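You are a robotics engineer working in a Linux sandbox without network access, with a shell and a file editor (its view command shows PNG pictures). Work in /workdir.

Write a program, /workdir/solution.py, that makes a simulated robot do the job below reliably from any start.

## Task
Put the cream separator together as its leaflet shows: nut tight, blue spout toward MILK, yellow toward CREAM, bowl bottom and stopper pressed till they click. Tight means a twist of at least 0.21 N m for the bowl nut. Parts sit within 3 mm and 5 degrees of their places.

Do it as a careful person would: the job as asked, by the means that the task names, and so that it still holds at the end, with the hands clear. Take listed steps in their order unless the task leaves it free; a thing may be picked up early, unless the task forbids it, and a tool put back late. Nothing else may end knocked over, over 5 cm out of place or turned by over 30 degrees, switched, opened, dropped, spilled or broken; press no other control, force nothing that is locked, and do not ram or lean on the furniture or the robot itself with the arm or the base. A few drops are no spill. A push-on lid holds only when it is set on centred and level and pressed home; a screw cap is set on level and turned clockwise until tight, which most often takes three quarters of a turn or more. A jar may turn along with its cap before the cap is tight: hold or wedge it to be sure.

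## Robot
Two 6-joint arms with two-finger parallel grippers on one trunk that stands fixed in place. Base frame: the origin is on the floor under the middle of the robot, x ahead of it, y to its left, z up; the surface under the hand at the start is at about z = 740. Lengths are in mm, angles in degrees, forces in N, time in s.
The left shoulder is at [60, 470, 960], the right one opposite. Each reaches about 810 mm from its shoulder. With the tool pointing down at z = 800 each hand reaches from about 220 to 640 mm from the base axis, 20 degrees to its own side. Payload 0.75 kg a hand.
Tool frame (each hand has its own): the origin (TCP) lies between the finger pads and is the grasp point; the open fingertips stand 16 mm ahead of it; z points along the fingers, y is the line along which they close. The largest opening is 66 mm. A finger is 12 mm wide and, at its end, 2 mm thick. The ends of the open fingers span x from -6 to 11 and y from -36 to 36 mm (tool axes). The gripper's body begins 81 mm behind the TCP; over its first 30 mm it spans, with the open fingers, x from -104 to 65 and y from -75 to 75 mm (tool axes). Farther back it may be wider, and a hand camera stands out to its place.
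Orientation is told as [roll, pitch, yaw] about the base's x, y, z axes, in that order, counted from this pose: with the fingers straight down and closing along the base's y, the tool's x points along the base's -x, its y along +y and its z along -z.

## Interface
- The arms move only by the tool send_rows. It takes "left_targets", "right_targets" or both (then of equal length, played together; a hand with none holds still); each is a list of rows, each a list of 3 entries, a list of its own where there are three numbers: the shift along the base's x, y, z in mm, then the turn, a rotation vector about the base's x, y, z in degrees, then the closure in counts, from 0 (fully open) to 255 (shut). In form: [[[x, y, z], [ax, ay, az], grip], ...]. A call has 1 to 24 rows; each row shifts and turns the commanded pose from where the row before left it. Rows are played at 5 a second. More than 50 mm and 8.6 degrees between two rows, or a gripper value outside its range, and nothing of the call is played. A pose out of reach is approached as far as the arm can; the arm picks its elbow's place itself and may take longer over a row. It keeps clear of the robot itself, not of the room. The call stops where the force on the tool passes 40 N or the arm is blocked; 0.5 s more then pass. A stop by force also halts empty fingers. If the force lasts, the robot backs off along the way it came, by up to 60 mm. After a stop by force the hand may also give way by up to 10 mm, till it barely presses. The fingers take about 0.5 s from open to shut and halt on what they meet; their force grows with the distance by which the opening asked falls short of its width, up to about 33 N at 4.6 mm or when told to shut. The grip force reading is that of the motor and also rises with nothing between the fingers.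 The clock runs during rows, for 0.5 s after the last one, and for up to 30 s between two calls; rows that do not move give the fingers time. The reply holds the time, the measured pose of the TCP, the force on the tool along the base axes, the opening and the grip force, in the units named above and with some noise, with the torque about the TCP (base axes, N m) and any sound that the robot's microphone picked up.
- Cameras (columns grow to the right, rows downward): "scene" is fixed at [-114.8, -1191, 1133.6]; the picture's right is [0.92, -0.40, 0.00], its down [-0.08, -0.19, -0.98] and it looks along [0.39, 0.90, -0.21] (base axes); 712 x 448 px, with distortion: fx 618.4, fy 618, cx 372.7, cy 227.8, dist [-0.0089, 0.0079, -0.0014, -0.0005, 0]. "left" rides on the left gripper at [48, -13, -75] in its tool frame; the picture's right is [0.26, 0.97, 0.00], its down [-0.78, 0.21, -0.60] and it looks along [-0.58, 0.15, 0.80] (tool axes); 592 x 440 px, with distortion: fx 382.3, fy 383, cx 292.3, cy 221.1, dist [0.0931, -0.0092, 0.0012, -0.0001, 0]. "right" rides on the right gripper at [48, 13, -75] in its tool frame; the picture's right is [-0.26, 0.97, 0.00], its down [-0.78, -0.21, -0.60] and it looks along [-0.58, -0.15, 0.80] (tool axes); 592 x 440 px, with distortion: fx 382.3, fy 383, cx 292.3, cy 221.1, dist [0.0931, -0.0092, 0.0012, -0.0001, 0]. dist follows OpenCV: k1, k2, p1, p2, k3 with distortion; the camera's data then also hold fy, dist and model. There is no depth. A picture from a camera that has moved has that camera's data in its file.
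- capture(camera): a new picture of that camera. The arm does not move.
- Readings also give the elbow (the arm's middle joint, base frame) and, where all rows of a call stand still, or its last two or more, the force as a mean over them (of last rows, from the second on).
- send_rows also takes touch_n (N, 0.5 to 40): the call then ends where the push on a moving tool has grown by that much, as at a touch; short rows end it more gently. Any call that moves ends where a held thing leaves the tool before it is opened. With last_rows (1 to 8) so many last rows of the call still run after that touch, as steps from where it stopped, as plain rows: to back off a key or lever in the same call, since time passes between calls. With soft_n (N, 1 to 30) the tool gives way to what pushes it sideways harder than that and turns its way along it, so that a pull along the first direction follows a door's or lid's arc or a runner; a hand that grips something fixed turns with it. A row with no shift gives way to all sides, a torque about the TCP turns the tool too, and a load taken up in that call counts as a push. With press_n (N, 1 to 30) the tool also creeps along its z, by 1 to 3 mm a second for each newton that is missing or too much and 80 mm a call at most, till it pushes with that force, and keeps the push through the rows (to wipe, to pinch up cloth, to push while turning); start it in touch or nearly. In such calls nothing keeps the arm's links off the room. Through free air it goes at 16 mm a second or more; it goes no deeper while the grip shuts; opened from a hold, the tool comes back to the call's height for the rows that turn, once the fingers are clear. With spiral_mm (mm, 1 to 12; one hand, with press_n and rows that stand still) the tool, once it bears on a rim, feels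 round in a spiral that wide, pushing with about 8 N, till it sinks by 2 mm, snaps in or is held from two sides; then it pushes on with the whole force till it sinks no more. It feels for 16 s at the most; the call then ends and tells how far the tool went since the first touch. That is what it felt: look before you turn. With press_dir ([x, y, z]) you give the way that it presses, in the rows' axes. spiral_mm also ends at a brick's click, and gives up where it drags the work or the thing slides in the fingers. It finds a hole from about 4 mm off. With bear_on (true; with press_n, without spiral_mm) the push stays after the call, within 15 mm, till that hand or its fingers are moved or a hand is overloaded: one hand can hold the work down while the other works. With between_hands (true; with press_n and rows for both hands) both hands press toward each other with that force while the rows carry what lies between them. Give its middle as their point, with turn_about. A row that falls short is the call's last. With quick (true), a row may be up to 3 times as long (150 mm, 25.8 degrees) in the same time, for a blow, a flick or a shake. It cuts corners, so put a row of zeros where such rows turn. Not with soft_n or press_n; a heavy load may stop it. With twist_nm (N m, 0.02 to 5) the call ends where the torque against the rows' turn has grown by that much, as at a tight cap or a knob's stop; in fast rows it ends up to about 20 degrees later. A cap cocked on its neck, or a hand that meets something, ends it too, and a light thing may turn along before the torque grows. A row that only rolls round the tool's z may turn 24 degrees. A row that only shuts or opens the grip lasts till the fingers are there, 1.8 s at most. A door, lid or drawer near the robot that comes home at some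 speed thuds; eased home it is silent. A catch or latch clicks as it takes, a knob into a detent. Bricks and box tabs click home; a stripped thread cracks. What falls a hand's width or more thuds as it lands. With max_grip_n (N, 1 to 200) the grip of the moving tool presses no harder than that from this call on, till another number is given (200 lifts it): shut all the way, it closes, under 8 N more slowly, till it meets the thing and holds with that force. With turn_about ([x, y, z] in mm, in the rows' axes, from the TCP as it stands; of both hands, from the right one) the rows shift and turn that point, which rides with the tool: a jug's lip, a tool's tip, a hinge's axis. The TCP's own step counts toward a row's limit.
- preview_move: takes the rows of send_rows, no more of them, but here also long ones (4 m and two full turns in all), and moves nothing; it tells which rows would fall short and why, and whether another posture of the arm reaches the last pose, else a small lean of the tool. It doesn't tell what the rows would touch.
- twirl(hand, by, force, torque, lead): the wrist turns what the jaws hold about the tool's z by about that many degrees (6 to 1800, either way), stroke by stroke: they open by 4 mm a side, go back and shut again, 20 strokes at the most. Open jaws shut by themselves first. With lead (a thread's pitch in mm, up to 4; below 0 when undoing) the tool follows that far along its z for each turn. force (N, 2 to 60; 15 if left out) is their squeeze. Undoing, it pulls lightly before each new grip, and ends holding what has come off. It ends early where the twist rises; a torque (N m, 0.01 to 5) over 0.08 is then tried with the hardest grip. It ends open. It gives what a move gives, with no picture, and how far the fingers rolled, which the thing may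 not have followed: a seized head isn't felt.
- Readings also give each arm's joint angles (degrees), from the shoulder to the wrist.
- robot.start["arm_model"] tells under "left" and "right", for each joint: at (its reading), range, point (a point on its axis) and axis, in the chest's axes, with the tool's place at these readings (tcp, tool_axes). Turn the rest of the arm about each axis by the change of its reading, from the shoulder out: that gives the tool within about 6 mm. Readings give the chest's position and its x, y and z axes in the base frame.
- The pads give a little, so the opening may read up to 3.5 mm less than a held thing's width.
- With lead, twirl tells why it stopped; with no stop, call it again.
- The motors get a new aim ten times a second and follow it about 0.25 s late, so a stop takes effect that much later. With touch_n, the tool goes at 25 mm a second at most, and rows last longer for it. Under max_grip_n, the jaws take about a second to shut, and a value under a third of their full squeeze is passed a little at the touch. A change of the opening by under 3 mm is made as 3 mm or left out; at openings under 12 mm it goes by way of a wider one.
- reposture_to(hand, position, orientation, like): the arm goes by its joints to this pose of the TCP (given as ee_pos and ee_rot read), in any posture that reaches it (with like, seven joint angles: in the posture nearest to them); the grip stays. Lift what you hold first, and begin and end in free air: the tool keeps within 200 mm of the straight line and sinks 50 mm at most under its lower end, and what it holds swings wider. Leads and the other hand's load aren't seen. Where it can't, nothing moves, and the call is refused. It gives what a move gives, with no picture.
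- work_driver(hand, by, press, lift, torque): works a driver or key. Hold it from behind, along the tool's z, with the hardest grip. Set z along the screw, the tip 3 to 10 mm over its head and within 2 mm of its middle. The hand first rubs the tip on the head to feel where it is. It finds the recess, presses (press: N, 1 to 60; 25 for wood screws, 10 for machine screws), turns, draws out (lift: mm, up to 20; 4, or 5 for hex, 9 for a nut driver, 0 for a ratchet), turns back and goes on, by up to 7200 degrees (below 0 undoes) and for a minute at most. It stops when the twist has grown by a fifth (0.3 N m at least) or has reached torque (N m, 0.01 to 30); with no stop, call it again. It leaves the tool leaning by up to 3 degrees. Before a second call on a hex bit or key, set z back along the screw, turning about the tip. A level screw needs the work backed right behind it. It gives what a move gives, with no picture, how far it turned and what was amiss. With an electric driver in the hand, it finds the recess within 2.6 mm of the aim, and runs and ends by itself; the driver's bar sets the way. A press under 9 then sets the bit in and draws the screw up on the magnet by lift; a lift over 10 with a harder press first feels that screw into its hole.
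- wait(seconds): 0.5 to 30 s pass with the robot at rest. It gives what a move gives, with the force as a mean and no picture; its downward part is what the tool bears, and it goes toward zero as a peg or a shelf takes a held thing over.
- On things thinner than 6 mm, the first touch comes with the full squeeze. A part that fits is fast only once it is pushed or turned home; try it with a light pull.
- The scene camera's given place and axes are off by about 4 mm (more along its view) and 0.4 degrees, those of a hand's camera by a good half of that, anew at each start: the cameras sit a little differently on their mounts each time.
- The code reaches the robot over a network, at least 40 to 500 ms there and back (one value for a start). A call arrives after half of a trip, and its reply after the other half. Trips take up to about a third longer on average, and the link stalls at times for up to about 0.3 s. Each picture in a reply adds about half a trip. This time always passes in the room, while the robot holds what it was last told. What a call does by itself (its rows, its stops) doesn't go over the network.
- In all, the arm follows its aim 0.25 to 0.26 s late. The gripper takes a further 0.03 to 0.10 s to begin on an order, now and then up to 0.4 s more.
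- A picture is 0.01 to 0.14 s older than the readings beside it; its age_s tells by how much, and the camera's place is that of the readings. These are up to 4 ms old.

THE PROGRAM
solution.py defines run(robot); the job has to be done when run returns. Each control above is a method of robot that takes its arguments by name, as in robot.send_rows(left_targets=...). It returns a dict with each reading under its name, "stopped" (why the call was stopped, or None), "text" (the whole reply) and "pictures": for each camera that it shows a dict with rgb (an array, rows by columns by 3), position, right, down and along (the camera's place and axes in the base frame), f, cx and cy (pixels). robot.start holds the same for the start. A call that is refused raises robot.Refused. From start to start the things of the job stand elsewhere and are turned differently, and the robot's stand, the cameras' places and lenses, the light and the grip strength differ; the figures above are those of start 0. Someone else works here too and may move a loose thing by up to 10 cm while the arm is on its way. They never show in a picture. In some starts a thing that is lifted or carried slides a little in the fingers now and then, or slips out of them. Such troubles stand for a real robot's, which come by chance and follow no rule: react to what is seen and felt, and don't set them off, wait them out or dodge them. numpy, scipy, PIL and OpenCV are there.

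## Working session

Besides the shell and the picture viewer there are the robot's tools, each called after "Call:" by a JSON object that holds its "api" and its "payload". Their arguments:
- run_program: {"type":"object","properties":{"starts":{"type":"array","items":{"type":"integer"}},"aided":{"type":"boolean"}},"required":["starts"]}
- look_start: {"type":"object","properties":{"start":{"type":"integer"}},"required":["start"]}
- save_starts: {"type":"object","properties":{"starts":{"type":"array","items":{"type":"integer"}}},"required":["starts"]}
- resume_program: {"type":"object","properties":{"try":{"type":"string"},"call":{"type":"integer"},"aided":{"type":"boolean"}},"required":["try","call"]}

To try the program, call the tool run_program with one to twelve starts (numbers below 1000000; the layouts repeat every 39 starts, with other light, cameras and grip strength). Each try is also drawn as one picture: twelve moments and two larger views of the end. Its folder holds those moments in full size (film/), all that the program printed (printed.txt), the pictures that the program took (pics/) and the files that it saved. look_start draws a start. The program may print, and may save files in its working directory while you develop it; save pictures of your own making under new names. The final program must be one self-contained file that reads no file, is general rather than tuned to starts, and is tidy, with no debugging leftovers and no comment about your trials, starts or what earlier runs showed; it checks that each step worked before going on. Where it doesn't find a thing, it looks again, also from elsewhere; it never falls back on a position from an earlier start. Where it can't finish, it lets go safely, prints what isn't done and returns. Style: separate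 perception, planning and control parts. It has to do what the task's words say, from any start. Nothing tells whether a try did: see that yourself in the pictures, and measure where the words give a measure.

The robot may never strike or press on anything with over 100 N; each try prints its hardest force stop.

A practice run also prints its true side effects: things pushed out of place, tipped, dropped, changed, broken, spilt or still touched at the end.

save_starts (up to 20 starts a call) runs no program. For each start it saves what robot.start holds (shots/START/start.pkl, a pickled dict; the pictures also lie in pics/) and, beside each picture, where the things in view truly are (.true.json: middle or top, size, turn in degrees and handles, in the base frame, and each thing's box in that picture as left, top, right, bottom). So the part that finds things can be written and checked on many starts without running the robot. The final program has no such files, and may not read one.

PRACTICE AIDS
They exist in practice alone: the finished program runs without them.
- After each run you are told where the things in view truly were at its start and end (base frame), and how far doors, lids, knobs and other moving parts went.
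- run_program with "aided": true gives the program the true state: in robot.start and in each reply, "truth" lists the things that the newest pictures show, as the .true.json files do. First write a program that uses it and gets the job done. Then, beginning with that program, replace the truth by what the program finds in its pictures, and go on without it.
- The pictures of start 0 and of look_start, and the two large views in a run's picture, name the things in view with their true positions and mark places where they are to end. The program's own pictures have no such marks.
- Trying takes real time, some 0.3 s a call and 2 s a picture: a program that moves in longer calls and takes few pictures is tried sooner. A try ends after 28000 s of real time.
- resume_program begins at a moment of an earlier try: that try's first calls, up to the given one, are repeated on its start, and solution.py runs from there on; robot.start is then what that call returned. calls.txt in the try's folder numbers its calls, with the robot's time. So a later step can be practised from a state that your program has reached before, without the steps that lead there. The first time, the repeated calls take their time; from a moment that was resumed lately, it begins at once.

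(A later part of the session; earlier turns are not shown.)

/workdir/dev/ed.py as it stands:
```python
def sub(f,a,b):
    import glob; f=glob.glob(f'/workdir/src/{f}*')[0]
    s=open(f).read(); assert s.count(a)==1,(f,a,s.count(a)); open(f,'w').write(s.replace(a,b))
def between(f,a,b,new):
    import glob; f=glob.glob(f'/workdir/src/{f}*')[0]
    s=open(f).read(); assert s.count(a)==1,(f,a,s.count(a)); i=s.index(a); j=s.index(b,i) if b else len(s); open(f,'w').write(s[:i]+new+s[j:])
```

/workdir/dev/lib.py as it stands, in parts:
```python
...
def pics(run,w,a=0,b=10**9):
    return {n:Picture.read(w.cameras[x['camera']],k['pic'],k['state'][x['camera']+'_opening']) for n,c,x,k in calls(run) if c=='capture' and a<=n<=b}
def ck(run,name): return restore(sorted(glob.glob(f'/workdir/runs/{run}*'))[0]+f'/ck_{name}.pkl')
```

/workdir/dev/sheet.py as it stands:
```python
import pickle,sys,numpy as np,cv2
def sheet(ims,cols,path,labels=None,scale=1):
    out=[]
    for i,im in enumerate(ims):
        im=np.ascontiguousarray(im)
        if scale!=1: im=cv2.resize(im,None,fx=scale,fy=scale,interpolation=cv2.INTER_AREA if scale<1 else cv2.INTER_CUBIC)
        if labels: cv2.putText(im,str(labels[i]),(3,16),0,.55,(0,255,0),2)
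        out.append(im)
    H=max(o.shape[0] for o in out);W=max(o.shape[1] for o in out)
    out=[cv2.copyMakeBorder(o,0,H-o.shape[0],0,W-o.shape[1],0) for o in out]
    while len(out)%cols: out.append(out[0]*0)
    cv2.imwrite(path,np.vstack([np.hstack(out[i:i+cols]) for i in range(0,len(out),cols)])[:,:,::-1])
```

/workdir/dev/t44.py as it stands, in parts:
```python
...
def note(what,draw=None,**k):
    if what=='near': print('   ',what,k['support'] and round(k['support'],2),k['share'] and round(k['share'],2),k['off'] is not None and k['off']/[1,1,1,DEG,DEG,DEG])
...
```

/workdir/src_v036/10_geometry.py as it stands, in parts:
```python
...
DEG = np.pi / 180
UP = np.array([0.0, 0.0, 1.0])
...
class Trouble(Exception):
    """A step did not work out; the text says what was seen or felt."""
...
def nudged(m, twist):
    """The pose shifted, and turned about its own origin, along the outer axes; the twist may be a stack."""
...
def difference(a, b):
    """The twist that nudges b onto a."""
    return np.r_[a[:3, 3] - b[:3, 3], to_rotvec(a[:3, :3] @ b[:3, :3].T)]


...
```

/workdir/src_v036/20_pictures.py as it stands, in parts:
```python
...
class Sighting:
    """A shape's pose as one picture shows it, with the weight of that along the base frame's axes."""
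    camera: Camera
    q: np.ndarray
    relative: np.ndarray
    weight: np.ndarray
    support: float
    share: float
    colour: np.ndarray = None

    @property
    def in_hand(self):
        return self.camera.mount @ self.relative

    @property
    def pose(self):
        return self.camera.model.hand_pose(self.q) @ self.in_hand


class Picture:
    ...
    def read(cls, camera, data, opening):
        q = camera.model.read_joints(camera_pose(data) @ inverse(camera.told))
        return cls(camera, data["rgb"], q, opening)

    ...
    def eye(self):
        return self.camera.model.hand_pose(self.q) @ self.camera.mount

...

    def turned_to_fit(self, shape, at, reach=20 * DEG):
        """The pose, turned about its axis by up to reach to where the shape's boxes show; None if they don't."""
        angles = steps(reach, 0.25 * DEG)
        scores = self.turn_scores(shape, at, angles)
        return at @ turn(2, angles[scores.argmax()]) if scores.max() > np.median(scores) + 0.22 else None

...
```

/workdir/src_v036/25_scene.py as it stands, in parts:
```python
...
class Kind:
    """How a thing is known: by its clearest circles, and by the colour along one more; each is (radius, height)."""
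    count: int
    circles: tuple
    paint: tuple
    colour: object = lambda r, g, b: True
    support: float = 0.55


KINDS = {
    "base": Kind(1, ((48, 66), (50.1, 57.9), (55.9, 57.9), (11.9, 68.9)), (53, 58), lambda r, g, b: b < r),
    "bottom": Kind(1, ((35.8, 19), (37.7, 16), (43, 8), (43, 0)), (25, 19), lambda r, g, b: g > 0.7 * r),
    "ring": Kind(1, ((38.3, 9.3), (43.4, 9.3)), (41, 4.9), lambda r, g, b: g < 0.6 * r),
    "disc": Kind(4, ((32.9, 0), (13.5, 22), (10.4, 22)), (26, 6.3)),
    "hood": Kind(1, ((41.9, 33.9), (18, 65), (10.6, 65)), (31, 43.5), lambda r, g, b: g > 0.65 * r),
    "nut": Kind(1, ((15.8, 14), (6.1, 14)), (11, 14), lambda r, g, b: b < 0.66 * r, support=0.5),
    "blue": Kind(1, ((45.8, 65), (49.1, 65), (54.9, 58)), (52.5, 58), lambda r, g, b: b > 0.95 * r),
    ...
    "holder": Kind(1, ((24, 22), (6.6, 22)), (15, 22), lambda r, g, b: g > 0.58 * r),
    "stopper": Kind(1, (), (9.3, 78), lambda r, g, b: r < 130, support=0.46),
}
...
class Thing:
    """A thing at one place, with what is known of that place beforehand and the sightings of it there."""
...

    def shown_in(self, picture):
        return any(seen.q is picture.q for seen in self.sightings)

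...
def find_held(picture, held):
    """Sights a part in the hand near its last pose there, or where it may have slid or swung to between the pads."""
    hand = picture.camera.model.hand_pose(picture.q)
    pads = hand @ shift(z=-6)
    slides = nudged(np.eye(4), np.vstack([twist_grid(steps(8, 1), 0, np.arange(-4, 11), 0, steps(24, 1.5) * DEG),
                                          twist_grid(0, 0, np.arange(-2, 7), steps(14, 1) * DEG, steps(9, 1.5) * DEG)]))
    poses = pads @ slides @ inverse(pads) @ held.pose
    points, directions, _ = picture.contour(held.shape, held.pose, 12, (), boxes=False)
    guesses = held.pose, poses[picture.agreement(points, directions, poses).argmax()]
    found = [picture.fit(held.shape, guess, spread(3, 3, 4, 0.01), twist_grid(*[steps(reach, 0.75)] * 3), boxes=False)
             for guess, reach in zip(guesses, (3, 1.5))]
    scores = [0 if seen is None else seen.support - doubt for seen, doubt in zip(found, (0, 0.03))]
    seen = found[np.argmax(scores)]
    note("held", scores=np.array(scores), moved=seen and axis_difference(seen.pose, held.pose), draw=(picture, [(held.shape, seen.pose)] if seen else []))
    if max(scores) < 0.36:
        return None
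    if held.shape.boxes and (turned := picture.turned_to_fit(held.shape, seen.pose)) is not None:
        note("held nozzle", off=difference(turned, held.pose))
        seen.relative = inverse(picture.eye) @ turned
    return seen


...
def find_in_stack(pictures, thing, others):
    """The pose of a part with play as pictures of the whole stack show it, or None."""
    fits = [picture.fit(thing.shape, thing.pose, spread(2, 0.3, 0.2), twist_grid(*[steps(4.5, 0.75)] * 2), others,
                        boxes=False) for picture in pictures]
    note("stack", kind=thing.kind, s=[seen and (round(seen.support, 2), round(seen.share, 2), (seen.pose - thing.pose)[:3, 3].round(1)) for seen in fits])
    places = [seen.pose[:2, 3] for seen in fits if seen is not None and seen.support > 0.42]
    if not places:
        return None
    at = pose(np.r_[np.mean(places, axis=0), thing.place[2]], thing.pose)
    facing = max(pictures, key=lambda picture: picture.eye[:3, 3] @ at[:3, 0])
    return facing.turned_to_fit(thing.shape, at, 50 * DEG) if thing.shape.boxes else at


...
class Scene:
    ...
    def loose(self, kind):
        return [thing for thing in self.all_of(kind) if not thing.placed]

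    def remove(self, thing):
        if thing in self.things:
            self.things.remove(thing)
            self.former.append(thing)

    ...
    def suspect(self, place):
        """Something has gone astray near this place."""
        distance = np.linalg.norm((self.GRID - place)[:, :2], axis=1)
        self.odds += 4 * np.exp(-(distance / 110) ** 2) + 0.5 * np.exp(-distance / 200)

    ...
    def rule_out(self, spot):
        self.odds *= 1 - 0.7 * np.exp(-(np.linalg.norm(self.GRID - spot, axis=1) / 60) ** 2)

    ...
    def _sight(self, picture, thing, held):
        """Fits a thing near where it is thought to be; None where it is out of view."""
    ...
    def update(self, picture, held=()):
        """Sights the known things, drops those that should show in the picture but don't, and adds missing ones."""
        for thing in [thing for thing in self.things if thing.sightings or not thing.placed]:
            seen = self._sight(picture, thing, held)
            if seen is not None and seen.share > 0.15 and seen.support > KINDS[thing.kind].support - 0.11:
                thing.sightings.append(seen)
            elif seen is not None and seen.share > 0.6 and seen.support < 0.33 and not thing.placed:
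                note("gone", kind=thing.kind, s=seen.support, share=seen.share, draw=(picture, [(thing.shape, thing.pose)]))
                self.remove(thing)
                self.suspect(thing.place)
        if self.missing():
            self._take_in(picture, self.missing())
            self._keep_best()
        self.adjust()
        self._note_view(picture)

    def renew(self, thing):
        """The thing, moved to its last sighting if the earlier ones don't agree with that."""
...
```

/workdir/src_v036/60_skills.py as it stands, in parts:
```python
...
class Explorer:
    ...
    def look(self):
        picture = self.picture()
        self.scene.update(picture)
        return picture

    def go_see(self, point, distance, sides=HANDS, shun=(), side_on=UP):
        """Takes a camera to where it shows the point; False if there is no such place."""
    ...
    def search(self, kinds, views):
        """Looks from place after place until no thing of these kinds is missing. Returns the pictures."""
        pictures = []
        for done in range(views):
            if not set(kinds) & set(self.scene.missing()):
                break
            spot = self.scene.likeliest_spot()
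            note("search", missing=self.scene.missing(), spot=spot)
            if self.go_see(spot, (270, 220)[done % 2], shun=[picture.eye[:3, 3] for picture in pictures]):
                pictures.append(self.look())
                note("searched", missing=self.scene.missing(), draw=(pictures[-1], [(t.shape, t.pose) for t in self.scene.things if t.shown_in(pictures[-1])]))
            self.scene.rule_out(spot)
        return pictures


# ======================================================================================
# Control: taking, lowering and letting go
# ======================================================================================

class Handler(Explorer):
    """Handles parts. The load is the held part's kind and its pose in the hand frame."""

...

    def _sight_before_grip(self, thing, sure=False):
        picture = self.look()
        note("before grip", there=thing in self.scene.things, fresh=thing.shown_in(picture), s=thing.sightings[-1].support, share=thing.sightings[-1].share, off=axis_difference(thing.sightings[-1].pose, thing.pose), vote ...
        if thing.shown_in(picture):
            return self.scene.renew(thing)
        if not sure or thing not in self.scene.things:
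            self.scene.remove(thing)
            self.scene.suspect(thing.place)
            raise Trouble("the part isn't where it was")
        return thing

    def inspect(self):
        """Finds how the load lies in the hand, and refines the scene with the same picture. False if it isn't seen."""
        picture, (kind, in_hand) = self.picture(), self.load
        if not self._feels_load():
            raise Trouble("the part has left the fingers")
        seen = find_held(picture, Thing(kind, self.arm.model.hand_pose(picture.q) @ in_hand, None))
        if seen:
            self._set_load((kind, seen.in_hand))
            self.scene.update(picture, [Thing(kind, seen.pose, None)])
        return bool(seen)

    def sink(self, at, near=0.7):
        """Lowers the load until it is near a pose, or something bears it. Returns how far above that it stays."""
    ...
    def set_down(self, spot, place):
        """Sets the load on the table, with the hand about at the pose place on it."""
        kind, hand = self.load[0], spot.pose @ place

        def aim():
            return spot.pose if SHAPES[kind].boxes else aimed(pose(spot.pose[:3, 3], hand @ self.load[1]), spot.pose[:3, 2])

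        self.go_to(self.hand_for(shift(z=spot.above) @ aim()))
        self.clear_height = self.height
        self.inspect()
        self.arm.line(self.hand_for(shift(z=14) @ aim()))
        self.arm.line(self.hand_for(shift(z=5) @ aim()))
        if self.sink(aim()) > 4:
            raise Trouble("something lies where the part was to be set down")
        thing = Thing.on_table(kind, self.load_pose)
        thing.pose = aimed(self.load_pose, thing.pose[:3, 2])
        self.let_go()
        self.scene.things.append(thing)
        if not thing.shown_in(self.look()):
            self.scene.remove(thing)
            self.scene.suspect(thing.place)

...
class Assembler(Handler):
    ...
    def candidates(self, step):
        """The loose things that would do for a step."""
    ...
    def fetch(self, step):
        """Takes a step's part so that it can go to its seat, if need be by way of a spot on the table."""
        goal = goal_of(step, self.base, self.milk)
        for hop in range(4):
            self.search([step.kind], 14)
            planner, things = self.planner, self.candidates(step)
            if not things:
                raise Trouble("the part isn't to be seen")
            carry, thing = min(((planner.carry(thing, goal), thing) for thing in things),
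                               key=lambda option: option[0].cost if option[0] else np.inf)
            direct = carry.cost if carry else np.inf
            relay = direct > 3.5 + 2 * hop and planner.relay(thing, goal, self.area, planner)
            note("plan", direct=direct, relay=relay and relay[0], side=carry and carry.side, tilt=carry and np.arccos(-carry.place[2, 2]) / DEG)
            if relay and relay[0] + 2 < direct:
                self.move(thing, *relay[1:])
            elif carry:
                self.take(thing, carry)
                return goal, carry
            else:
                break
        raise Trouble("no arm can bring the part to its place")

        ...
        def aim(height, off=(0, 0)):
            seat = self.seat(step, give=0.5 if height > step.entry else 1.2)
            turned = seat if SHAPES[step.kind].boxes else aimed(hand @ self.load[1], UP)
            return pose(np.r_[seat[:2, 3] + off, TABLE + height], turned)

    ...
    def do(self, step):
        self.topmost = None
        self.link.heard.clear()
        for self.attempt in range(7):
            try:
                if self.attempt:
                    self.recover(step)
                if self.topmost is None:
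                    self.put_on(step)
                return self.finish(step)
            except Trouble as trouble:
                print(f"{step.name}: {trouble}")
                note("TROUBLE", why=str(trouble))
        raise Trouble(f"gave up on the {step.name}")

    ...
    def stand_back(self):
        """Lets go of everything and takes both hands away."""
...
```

```bash
cd /workdir; for r in runs/025_* runs/026_* runs/033_* runs/036_*; do echo -n "$(basename $r): "; grep -E "left the tool" $r/printed.txt | cut -d: -f1 | tr '\n' ','; echo; done | grep ',' ; echo; cat runs/02[56]_*/printed.txt runs/03[36]_*/printed.txt | grep -v "put together" | sed -E 's/row [0-9]+//g; s/[0-9.]+ mm//g; s/(first|second|third) steel/steel/; s/(left|right) (arm|hand)//g' | cut -c1-90 | sort | uniq -c | sort -rn | head -50
```

```text
025_start18: stopper,
025_start3: yellow spout,
025_start34: float chamber,
025_start8: second steel disc,
026_start106: second steel disc,
026_start110: first steel disc,second steel disc,
026_start116: rubber ring,
033_start117: second steel disc,brass disc,
033_start142: third steel disc,third steel disc,blue spout,
036_start164: milk can,
036_start175: third steel disc,
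036_start182: blue spout,blue spout,stopper,
036_start183: stopper,
036_start186: blue spout,
036_start191: first steel disc,

     15 bowl nut: the nut doesn't get tight
     14 stopper: no arm can bring the part to its place
     12 rubber ring: the part isn't to be seen
     12 milk can: the part stands askew in its seat
     11 steel disc: the part isn't where it was
      9 steel disc: the : stopped in  (): the held thing left the tool; the commanded pose is now 
      9 float: the part stands askew in its seat
      8 float chamber: the part stands askew in its seat
      6 stopper: the part isn't to be seen
      6 stopper: the part doesn't click
      6 steel disc: the part doesn't show in its seat
      6 blue spout: no arm can bring the part to its place
      5 yellow spout: the part stands askew in its seat
      5 rubber ring: the part isn't where it was
      4 stopper: the part isn't where it was
      4 gave up on the stopper
      4 bowl nut: the part isn't where it was
      4 bowl nut: no arm can bring the part to its place
      4 blue spout: the : stopped in  (): the held thing left the tool; the commanded pose is now 
      3 yellow spout: the fingers closed to 
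      3 stopper: the : stopped in  (): the held thing left the tool; the commanded pose is now the
      3 Not done: stopper
      2 stopper: the fingers closed to 
      2 rubber ring: the part doesn't show in its seat
      2 gave up on the rubber ring
      2 gave up on the bowl nut
      2 brass disc: the part isn't where it was
      2 bowl nut: the part doesn't go down to its seat
      2 bowl bottom: the part isn't where it was
      2 blue spout: the part stands askew in its seat
      2 blue spout: the fingers closed to 
      2 blue spout: the :  (: joint 6 at its end (1 is at the shoulder); short by  and 3.0 degrees
      2 Not done: rubber ring, steel disc, second steel disc, third steel disc, brass disc, bowl h
      2 Not done: bowl nut, blue spout, yellow spout, float chamber, float, milk can, stopper
      1 yellow spout: the : stopped in  (): the held thing left the tool; the commanded pose is no
      1 yellow spout: the : stopped in  (): the force on the tool passed its limit at 40 N (the re
      1 stopper: there is no spot to set the part down
      1 stopper: the : stopped in  (): the force on the tool passed its limit at 46 N (the reading
      1 stopper: the : stopped in  (): the force on the tool passed its limit at 40 N (the reading
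      1 stopper: something lies where the part was to be set down
      1 steel disc: the fingers closed to 
      1 steel disc: the : stopped in  (): the force on the tool passed its limit at 40 N (the read
      1 rubber ring: the : stopped in  (): the held thing left the tool; the commanded pose is now
      1 milk can: the part isn't where it was
      1 milk can: the : stopped in  (): the held thing left the tool; the commanded pose is now th
      1 gave up on the steel disc
      1 gave up on the blue spout
      1 float chamber: the : stopped in  (): the held thing left the tool; the commanded pose is n
      1 float chamber: the  can't reach there
```

```bash
cd /workdir; sed -n '/==== stopper/,$p' runs/036_start183/notes.txt | cut -c1-200 | grep -v "near\|seated\|stack" | head -70; echo; sed -n '/==== blue/,/==== yellow/p' runs/036_start186/notes.txt | cut -c1-200 | head -30
```

```text
[722] ==== stopper 
[722] plan direct=inf relay=4.32 side=None tilt=None
[722] move kind=stopper start=[474.32 141.76 750.4 ] to=[395.2  214.33 750.4 ] side=left cost=3.51
[725] before grip there=True fresh=False s=0.53 share=0.96 off=[-0.63  0.31  1.    0.32 -0.01  0.2 ] votes=0.00
[725] TROUBLE why=the part isn't where it was
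[731] search missing=['stopper'] spot=[405. 130. 745.]
[733] searched missing=['stopper']
[733] search missing=['stopper'] spot=[530. 105. 745.]
[735] searched missing=[]
[735] plan direct=inf relay=4.32 side=None tilt=None
[735] move kind=stopper start=[474.14 141.86 750.56] to=[395.41 214.2  750.56] side=left cost=3.51
[737] before grip there=True fresh=False s=0.47 share=0.93 off=[ 0.12 -0.    0.48  0.35 -0.01 -0.09] votes=0.00
[737] TROUBLE why=the part isn't where it was
[743] search missing=['stopper'] spot=[455. -95. 745.]
[746] searched missing=['stopper']
[746] search missing=['stopper'] spot=[530. 130. 745.]
[749] searched missing=['stopper']
[749] search missing=['stopper'] spot=[380. 130. 745.]
[751] searched missing=['stopper']
[751] search missing=['stopper'] spot=[505. 255. 745.]
[753] searched missing=['stopper']
[753] search missing=['stopper'] spot=[330. -45. 745.]
[756] searched missing=['stopper']
[756] search missing=['stopper'] spot=[ 380. -245.  745.]
[760] searched missing=['stopper']
[760] search missing=['stopper'] spot=[380. 230. 745.]
[763] searched missing=['stopper']
[763] search missing=['stopper'] spot=[ 330. -370.  745.]
[766] searched missing=['stopper']
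[766] search missing=['stopper'] spot=[ 530. -345.  745.]
[768] searched missing=['stopper']
[768] search missing=['stopper'] spot=[580.   5. 745.]
[770] searched missing=[]
[770] plan direct=inf relay=4.32 side=None tilt=None
[770] move kind=stopper start=[474.34 144.96 750.13] to=[395.44 214.19 750.13] side=left cost=3.52
[773] before grip there=True fresh=True s=0.37 share=0.88 off=[-0.1  -0.46  0.32  1.64 -0.05 -0.36] votes=0.00
[776] before grip there=True fresh=False s=0.37 share=0.88 off=[-0.05 -0.3   0.24  1.11 -0.04 -0.22] votes=0.00
[779] at grip miss=[ 0.67  0.2  -0.2  -0.11  0.13  0.07]
[780] closed miss=[ 0.88 -0.4  -0.51 -0.02  0.22  0.32] opening=6.80 width=8 f=[-4.2  2.5  2.2]
[782] held scores=[0.51 0.46] moved=[ 0.54  0.53  4.55  0.17 -0.01  0.  ]
[784] held scores=[0.53 0.5 ] moved=[-0.1   0.04  0.1   0.18 -0.11  0.  ]
[787] in miss=[ 1.83 -1.39  4.27 -0.28 -0.29  0.28] f=[-5.7  5.2 12.7]
[788] in miss=[ 1.93 -1.5   4.08 -0.54 -0.16  0.28] f=[-1.1 -0.2 13. ]
[789] in miss=[ 1.93 -1.5   4.01 -0.63 -0.12  0.28] f=[ 0.1  0.7 13.9]
[789] TROUBLE why=something lies where the part was to be set down
[793] held scores=[0.55 0.5 ] moved=[ 0.57 -0.1   1.19  0.3  -0.19  0.  ]
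[803] search missing=['stopper'] spot=[455. 180. 745.]
[805] searched missing=[]
[805] plan direct=1.36 relay=False side=left tilt=55.00
[808] before grip there=True fresh=True s=0.60 share=0.45 off=[-0.09 -0.33  0.41 -0.37  0.23 -0.28] votes=0.00
[811] before grip there=True fresh=True s=0.63 share=0.49 off=[ 0.19 -0.18 -0.14 -0.04  0.03 -0.22] votes=0.00
[814] at grip miss=[-0.04 -0.63 -0.59  0.03 -0.14 -0.35]
[815] closed miss=[ 0.16 -0.53 -0.69  0.03 -0.14 -0.35] opening=18.40 width=18.40 f=[ 0.4 -1.5  4.9]
[817] held scores=[0.74 0.71] moved=[ 0.12  0.06  0.26  0.28 -0.18  0.02]
[818] reply stopped=stopped in row 11 (left hand): the held thing left the tool; the commanded pose is now the measured one heard=thud
[818] TROUBLE why=the left arm: stopped in row 11 (left hand): the held thing left the tool; the commanded pose is now the measured one
[831] search missing=['stopper'] spot=[380. 255. 745.]
[834] searched missing=[]
[834] plan direct=0.44 relay=False side=left tilt=50.00
[836] before grip there=True fresh=True s=0.57 share=0.46 off=[-0.38 -0.38  1.18 -0.06  0.07 -0.17] votes=0.00
[839] before grip there=True fresh=True s=0.54 share=0.50 off=[-0.1  -0.16  0.4  -0.02  0.02 -0.08] votes=0.00
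[843] at grip miss=[ 0.75 -0.44 -0.77 -0.19  0.06 -0.15]
[844] closed miss=[-0.16 -0.32 -1.08  0.09  0.31 -0.32] opening=18.60 width=18.40 f=[0.4 0.  2.6]
[846] held scores=[0.61 0.59] moved=[-0.07 -0.05  0.67  0.17 -0.18  0.  ]
[849] held scores=[0.8 0.7] moved=[ 0.38 -0.58  0.01 -0.41 -0.13  0.  ]
[850] down z=274.00 miss=[ 0.05  0.79  0.03  0.31 -0.14  0.12] f=[ 0.3 -0.8  1.4]
[851] down z=248.00 miss=[-1.38 -1.79  0.78  0.02  0.06 -0.29] f=[-0.6 -0.6  1. ]
[852] down z=226.00 miss=[ 1.69  0.97  0.81 -0.1   0.06  0.36] f=[0.2 0.1 0.7]
[853] held scores=[0.82 0.7 ] moved=[ 0.51 -0.57 -0.05 -0.15 -0.2   0.  ]
[854] entry miss=[-0.75  0.13 -0.91  0.02  0.16  0.1 ] f=[ 0.7 -0.7  0.1]

[477] ==== blue spout 
[477] plan direct=0.64 relay=False side=right tilt=0.00
[479] before grip there=True fresh=True s=0.75 share=0.45 off=[ 0.16  0.22 -0.12  0.29 -0.03  0.  ] votes=1.07
[482] before grip there=True fresh=True s=0.69 share=0.25 off=[ 0.22  0.18 -0.46  0.22 -0.    0.  ] votes=1.41
[485] at grip miss=[-0.65  0.08  0.01 -0.01 -0.11 -0.04]
[486] closed miss=[-0.89 -0.02 -0.38 -0.02 -0.01 -0.04] opening=3.20 width=3.80 f=[ 0.4 -0.9  7.8]
[487] reply stopped=stopped in row 4 (right hand): the held thing left the tool; the commanded pose is now the measured one
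[487] TROUBLE why=the right arm: stopped in row 4 (right hand): the held thing left the tool; the commanded pose is now the measured one
[494] near support=None share=None off=None
[494] near support=None share=None off=None
[494] seated off=None
[496] near support=0.18 share=0.72 off=[-1.93  0.65 -0.29 -0.01 -0.35  0.  ]
[496] near support=0.18 share=0.69 off=[-1.61  0.47 -2.59  0.85  0.27 -0.  ]
[496] seated off=None
[498] near support=0.07 share=0.45 off=[-0.62 -2.56 -0.06 -0.02  0.02  0.  ]
[498] near support=0.07 share=0.43 off=[ 0.49 -1.32 -2.86  0.12 -0.14  0.  ]
[498] seated off=None
[498] search missing=['blue'] spot=[ 280. -195.  745.]
[500] searched missing=[]
[500] plan direct=0.33 relay=False side=right tilt=0.00
[502] before grip there=True fresh=True s=0.71 share=0.65 off=[ 0.12 -0.05  0.15 -0.09 -0.04  0.  ] votes=0.14
[505] reply right_hand_out_of_reach,_approached_as_far_as_the_arm_can=row 5 (row 5: joint 6 at its end (1 is at the shoulder); short by 1.0 mm and 3.0 degrees)
[505] TROUBLE why=the right arm: row 5 (row 5: joint 6 at its end (1 is at the shoulder); short by 1.0 mm and 3.0 degrees)
[511] plan direct=0.63 relay=False side=right tilt=0.00
[514] before grip there=True fresh=True s=0.76 share=0.45 off=[ 0.1   0.23 -0.22  0.25 -0.01  0.  ] votes=0.45
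[517] before grip there=True fresh=True s=0.71 share=0.24 off=[ 0.12  0.02 -0.4   0.21  0.09 -0.  ] votes=0.70
[520] at grip miss=[-0.1   0.38 -0.54  0.01  0.33  0.05]
[521] closed miss=[-0.07  0.2  -0.85  0.03  0.23 -0.05] opening=3.20 width=3.80 f=[0.3 0.9 8.2]
[523] held scores=[0.52 0.69] moved=[0.14 2.31 0.55 2.15 0.21 0.01]
[523] held nozzle off=[ 0.14  2.31  0.55  2.15  0.21 -0.25]
```

```bash
cd /workdir; cat dev/ns.py; grep -n "isn't where" -B2 runs/036_start1{75,79,83,86,91}/notes.txt | grep -v "plan\|move" | cut -c1-230; python dev/ns.py 036_start183 725 737 773 776 733 753
```

```text
import sys,glob,cv2,os
from sheet import sheet
d=sorted(glob.glob(f'/workdir/runs/{sys.argv[1]}*'))[0]; fs=[]
for a in sys.argv[2:]: fs+=sorted(glob.glob(f'{d}/n{int(a):04d}*.jpg')) if a.isdigit() else sorted(glob.glob(f'{d}/n*{a}*.jpg'))
n=len(fs); sheet([cv2.imread(f)[:,:,::-1] for f in fs],min(n,3 if n<10 else 4),'/workdir/pics/ns.png',[os.path.basename(f)[1:-4] for f in fs],1 if n<7 else .8 if n<10 else .65)
runs/036_start175/notes.txt-80-[139] gone kind=disc s=0.04 share=0.86
runs/036_start175/notes.txt-81-[139] before grip there=False fresh=False s=0.61 share=0.31 off=[-0.06  0.02 -0.01 -0.23  0.16  0.  ] votes=0.00
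runs/036_start175/notes.txt:82:[139] TROUBLE why=the part isn't where it was
--
runs/036_start179/notes.txt-374-[640] before grip there=True fresh=False s=0.49 share=0.54 off=[-0.17  0.4   0.07 -0.04  0.16  0.44] votes=0.00
runs/036_start179/notes.txt:375:[640] TROUBLE why=the part isn't where it was
--
runs/036_start183/notes.txt-136-[229] gone kind=hood s=0.06 share=0.70
runs/036_start183/notes.txt-137-[229] before grip there=False fresh=False s=0.62 share=0.68 off=[-0.11  0.06  0.15  0.04  0.1   0.  ] votes=0.00
runs/036_start183/notes.txt:138:[229] TROUBLE why=the part isn't where it was
--
runs/036_start183/notes.txt-437-[725] before grip there=True fresh=False s=0.53 share=0.96 off=[-0.63  0.31  1.    0.32 -0.01  0.2 ] votes=0.00
runs/036_start183/notes.txt:438:[725] TROUBLE why=the part isn't where it was
--
runs/036_start183/notes.txt-451-[737] before grip there=True fresh=False s=0.47 share=0.93 off=[ 0.12 -0.    0.48  0.35 -0.01 -0.09] votes=0.00
runs/036_start183/notes.txt:452:[737] TROUBLE why=the part isn't where it was
--
runs/036_start186/notes.txt-86-[157] gone kind=disc s=0.03 share=0.92
runs/036_start186/notes.txt-87-[157] before grip there=False fresh=False s=0.84 share=0.52 off=[ 0.03 -0.07 -0.16 -0.14 -0.07  0.  ] votes=0.00
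runs/036_start186/notes.txt:88:[157] TROUBLE why=the part isn't where it was
--
runs/036_start186/notes.txt-90-[162] gone kind=disc s=0.04 share=0.88
runs/036_start186/notes.txt-91-[162] before grip there=False fresh=False s=0.67 share=0.77 off=[ 0.01 -0.03 -0.09  0.   -0.01 -0.  ] votes=0.00
runs/036_start186/notes.txt:92:[162] TROUBLE why=the part isn't where it was
--
runs/036_start191/notes.txt-15-[54] gone kind=bottom s=0.04 share=0.72
runs/036_start191/notes.txt-16-[54] before grip there=False fresh=False s=0.68 share=1.00 off=[-0.02  0.   -0.28  0.01 -0.07  0.  ] votes=0.00
runs/036_start191/notes.txt:17:[54] TROUBLE why=the part isn't where it was
```

View /workdir/pics/ns.png

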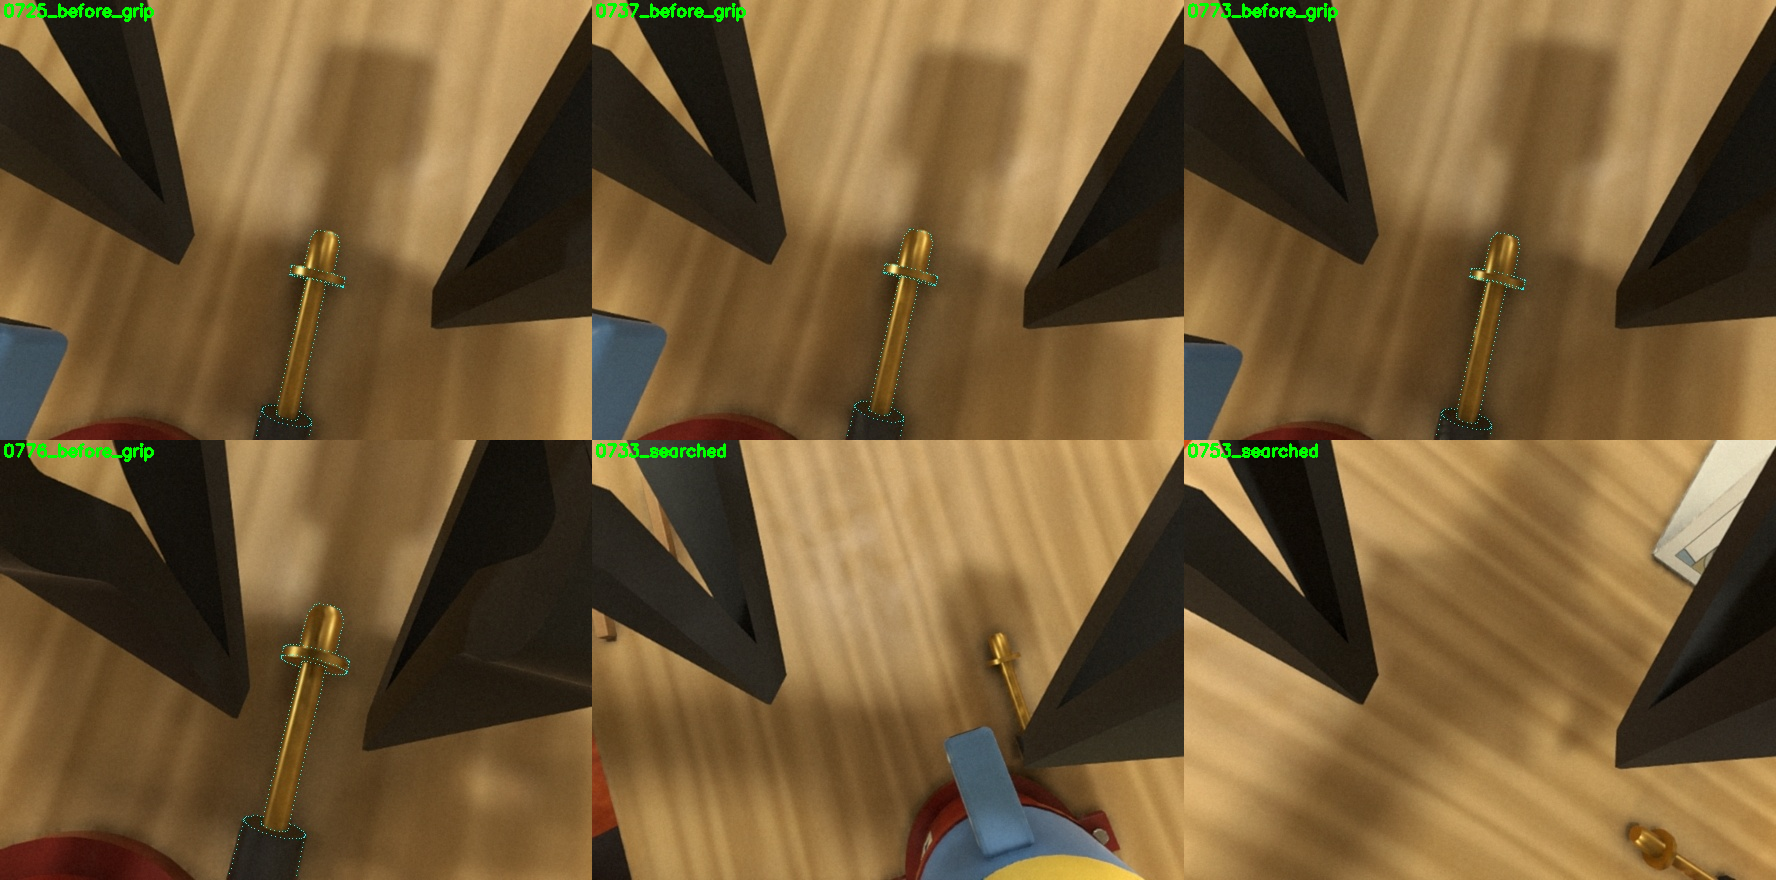

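```bash
cd /workdir/dev; export OMP_NUM_THREADS=1; cat > t60.py <<'E'
from lib import *
import re
rng=np.random.default_rng(0); W=[];T=[]
for d in sorted(glob.glob('/workdir/runs/036_*')):
    run=os.path.basename(d); L=open(d+'/notes.txt').read(); L=L[L.index('==== stopper'):]
    ns=[int(n) for n in re.findall(r'\[(\d+)\] before grip',L)][:2]
    w=ck(run,'step13'); P=pics(run,w,ns[0],ns[-1]); st=w.scene.loose('stopper')
    if not st: continue
    st=st[0]; out=[]
    for n in ns:
        p=P[n]; s=w.scene._sight(p,st,()); wr=[]
        for k in range(14):
            a=rng.uniform(0,6.3); t=Thing('stopper',nudged(st.pose,[25*np.cos(a),25*np.sin(a),0,0,0,rng.normal()*.6]),None)
            x=w.scene._sight(p,t,()); 
            if x and x.share>.15: wr.append(x.support)
        W+=wr; out.append((s and round(s.support,2),s and round(s.share,2),round(max(wr+[0]),2)))
    print(run,out)
print(np.percentile(W,[50,90,97,99,100]))
E
python t60.py
```

```text
036_start164 [(0.81, np.float64(0.45), 0.14), (0.83, np.float64(0.48), 0.14)]
036_start175 [(0.64, np.float64(0.44), 0.08), (0.61, np.float64(0.47), 0.12)]
036_start176 [(0.7, np.float64(0.42), 0.11), (0.72, np.float64(0.5), 0.2)]
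036_start177 [(0.67, np.float64(0.39), 0.15), (0.6, np.float64(0.47), 0.14)]
036_start179 [(0.23, np.float64(0.37), 0.13), (0.29, np.float64(0.34), 0.24)]
036_start180 [(0.6, np.float64(0.48), 0.15), (0.66, np.float64(0.51), 0.22)]
036_start182 [(0.51, np.float64(0.46), 0.17), (0.42, np.float64(0.49), 0.09)]
036_start183 [(0.34, np.float64(0.89), 0.07), (0.35, np.float64(0.9), 0.08)]
036_start185 [(0.73, np.float64(1.0), 0.18), (0.58, np.float64(1.0), 0.12)]
036_start186 [(0.71, np.float64(0.76), 0.08), (0.6, np.float64(0.82), 0.08)]
036_start187 [(0.58, np.float64(1.0), 0.16), (0.66, np.float64(1.0), 0.18)]
036_start191 [(0.71, np.float64(0.45), 0.16), (0.7, np.float64(0.48), 0.2)]
[0.06 0.12 0.16 0.2  0.24]
```

```bash
cd /workdir; sed -n '/==== stopper/,$p' runs/036_start179/notes.txt | head -14 | cut -c1-200; grep -n "kind=stopper" runs/036_start179/notes.txt; grep -h "closed to 8" -B2 runs/036_start1{80,83,64}/notes.txt | cut -c1-200; python dev/ns.py 036_start179 640 648 650 651 653 654
```

```text
[637] ==== stopper 
[637] plan direct=2.74 relay=False side=left tilt=70.00
[640] before grip there=True fresh=False s=0.49 share=0.54 off=[-0.17  0.4   0.07 -0.04  0.16  0.44] votes=0.00
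[640] TROUBLE why=the part isn't where it was
[642] near support=None share=None off=None
[642] seated off=None
[644] near support=0.22 share=1.00 off=[-1.42  1.52  0.76  5.32  4.69 -0.  ]
[644] seated off=None
[647] near support=0.12 share=0.99 off=[-2.78  0.01 -0.05 -4.79  5.08  0.  ]
[647] seated off=None
[647] search missing=['stopper'] spot=[380.  30. 745.]
[650] searched missing=['stopper']
[650] search missing=['stopper'] spot=[280.  55. 745.]
[652] searched missing=[]
291:[527] gone kind=stopper s=0.31 share=0.62
[675] at grip miss=[-0.86  0.33 -0.72 -0.24 -0.06  0.17]
[676] closed miss=[-0.67  0.08 -1.29 -0.36  0.03  0.16] opening=8.20 width=3.80 f=[-2.2 -0.3  4.1]
[676] TROUBLE why=the fingers closed to 8.2 mm
--
[507] at grip miss=[-0.22 -0.33 -0.61 -0.18  0.04 -0.04]
[508] closed miss=[-0.41 -0.98 -2.31 -0.39 -0.04 -0.14] opening=8.40 width=3.80 f=[-0.2 -1.   4.7]
[508] TROUBLE why=the fingers closed to 8.4 mm
--
[727] at grip miss=[-1.24 -0.38 -1.24 -0.38  0.19  0.23]
[728] closed miss=[-0.73  0.17 -1.52 -0.16  0.26  0.03] opening=8.60 width=3.80 f=[-3.1 -2.4 -0.9]
[728] TROUBLE why=the fingers closed to 8.6 mm
--
[790] at grip miss=[-0.34  0.42 -0.72  0.12 -0.12 -0.04]
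[791] closed miss=[-0.11  0.1  -1.03  0.05 -0.23 -0.05] opening=8.50 width=3.80 f=[0.  0.1 7. ]
[791] TROUBLE why=the fingers closed to 8.5 mm
```

View /workdir/pics/ns.png

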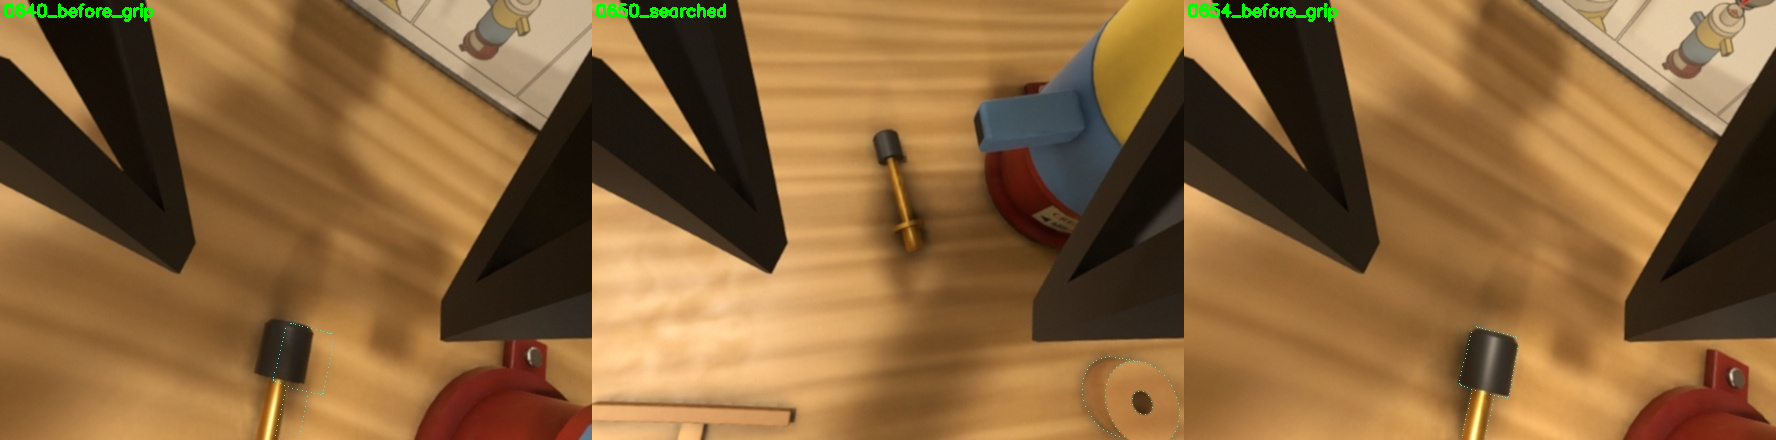

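```bash
cd /workdir; grep -h -A1 "nix/store" runs/0[23]*/printed.txt | cut -c80-260 | sort | uniq -c; grep -l "nix/store" runs/0[23]*/printed.txt; grep -h "before grip" runs/036_*/notes.txt | grep -v "votes=0.00" | sed 's/.*votes=//' | sort -n | tr '\n' ' '; export OMP_NUM_THREADS=1; python - <<'E'
exec(open('dev/ed.py').read())
sub('25','''    """How a thing is known: by its clearest circles, and by the colour along one more; each is (radius, height)."""''',
'''    """How a thing is known: by its clearest circles, and by the colour along one more; each is (radius, height).

    Support is the share of its contour that has to show for it to be found, again the share for finding it again.
    """''')
sub('25','''    support: float = 0.55
''','''    support: float = 0.55
    again: float = 0.44
''')
sub('25','support=0.5),','support=0.5, again=0.39),')
sub('25','support=0.46),','support=0.46, again=0.3),')
between('25','''            seen = self._sight(picture, thing, held)
            if seen is not None and seen.share > 0.15''','''                note("gone"''','''            seen, needed = self._sight(picture, thing, held), KINDS[thing.kind].again
            if seen is not None and seen.share > 0.15 and seen.support > needed:
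                thing.sightings.append(seen)
            elif seen is not None and seen.share > 0.6 and seen.support < 0.75 * needed and not thing.placed:
''')
sub('25','''    def shown_in(self, picture):''','''    @property
    def turn_unknown(self):
        return bool(self.shape.boxes) and self.votes.max() < 0.3

    def shown_in(self, picture):''')
sub('20','def turned_to_fit(self, shape, at, reach=20 * DEG):','def turned_to_fit(self, shape, at, reach=50 * DEG):')
sub('25','picture.turned_to_fit(held.shape, seen.pose))','picture.turned_to_fit(held.shape, seen.pose, 20 * DEG))')
sub('25','facing.turned_to_fit(thing.shape, at, 50 * DEG)','facing.turned_to_fit(thing.shape, at)')
sub('60','''            self.scene.rule_out(spot)
        return pictures
''','''            self.scene.rule_out(spot)
        return pictures

    def find_nozzle(self, thing):
        """Looks at a thing until it is plain which way it points."""
        eyes = []
        while thing.turn_unknown and len(eyes) < 4 and self.go_see(thing.place + 30 * UP, 280, shun=eyes):
            eyes.append(self.look().eye[:3, 3])
            note("nozzle", votes=thing.votes.max())
''')
sub('60','''            self.search([step.kind], 14)
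''','''            self.search([step.kind], 14)
            for thing in self.candidates(step):
                self.find_nozzle(thing)
''')
between('60','''    def _sight_before_grip(self''','''    def inspect(self)''','''    def _sight_before_grip(self, thing, sure=False):
        planned, picture = thing.pose, self.look()
        note("before grip", there=thing in self.scene.things, fresh=thing.shown_in(picture), s=thing.sightings and thing.sightings[-1].support, share=thing.sightings and thing.sightings[-1].share, off=difference(thing.pose, planned), votes=thing.votes.max(), draw=(picture, [(thing.shape, thing.pose)]))
        if thing.shown_in(picture):
            thing = self.scene.renew(thing)
        elif not sure or thing not in self.scene.things:
            self.scene.remove(thing)
            self.scene.suspect(thing.place)
            raise Trouble("the part isn't where it was")
        if np.linalg.norm(difference(thing.pose, planned)[3:]) > 10 * DEG:
            raise Trouble("the part points another way than it seemed to")
        return thing

''')
sub('60','if self.sink(aim()) > 4:','if self.sink(aim()) > 7:')
sub('60','for self.attempt in range(7):','for self.attempt in range(10):')
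E
```

```text
      2 
runs/025_start8/printed.txt
0.03 0.14 0.29 0.29 0.45 0.47 0.65 0.65 0.70 0.70 0.70 0.71 0.71 0.71 0.87 0.89 0.96 0.98 1.03 1.04 1.07 1.13 1.13 1.13 1.13 1.16 1.17 1.18 1.20 1.29 1.34 1.38 1.38 1.41 1.59 1.61 1.65 1.67 1.68 1.74 1.89 2.03 2.06 2.07 2.34 2.45 2.50 2.50 2.52 2.60 2.88 2.90 2.91 3.04 3.05 3.25 3.25 3.41 3.70 3.78 3.80 3.96 6.87 7.24 9.46 9.85 
```

```bash
cd /workdir; export OMP_NUM_THREADS=1; python - <<'E'
exec(open('dev/ed.py').read())
between('60','''    except Trouble as trouble:
        print(trouble)
    finally:''',None,'''    except Exception as trouble:
        print(trouble)
        note("FAULT", why=traceback.format_exc())
    assembler.stand_back()
    print("Not done: " + ", ".join(left) if left else "The separator is put together.")
''')
E
tail -18 src/60_skills.py; dev/build.sh dev/full.py
```

```text
                print(f"while standing back: {trouble}")


def run(robot):
    assembler = Assembler(robot)
    left = [step.name for step in STEPS] + ["last check"]
    try:
        assembler.prepare()
        for step in STEPS:
            assembler.do(step)
            left.pop(0)
        assembler.trim()
        left.pop(0)
    except Exception as trouble:
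        print(trouble)
        note("FAULT", why=traceback.format_exc())
    assembler.stand_back()
    print("Not done: " + ", ".join(left) if left else "The separator is put together.")
```

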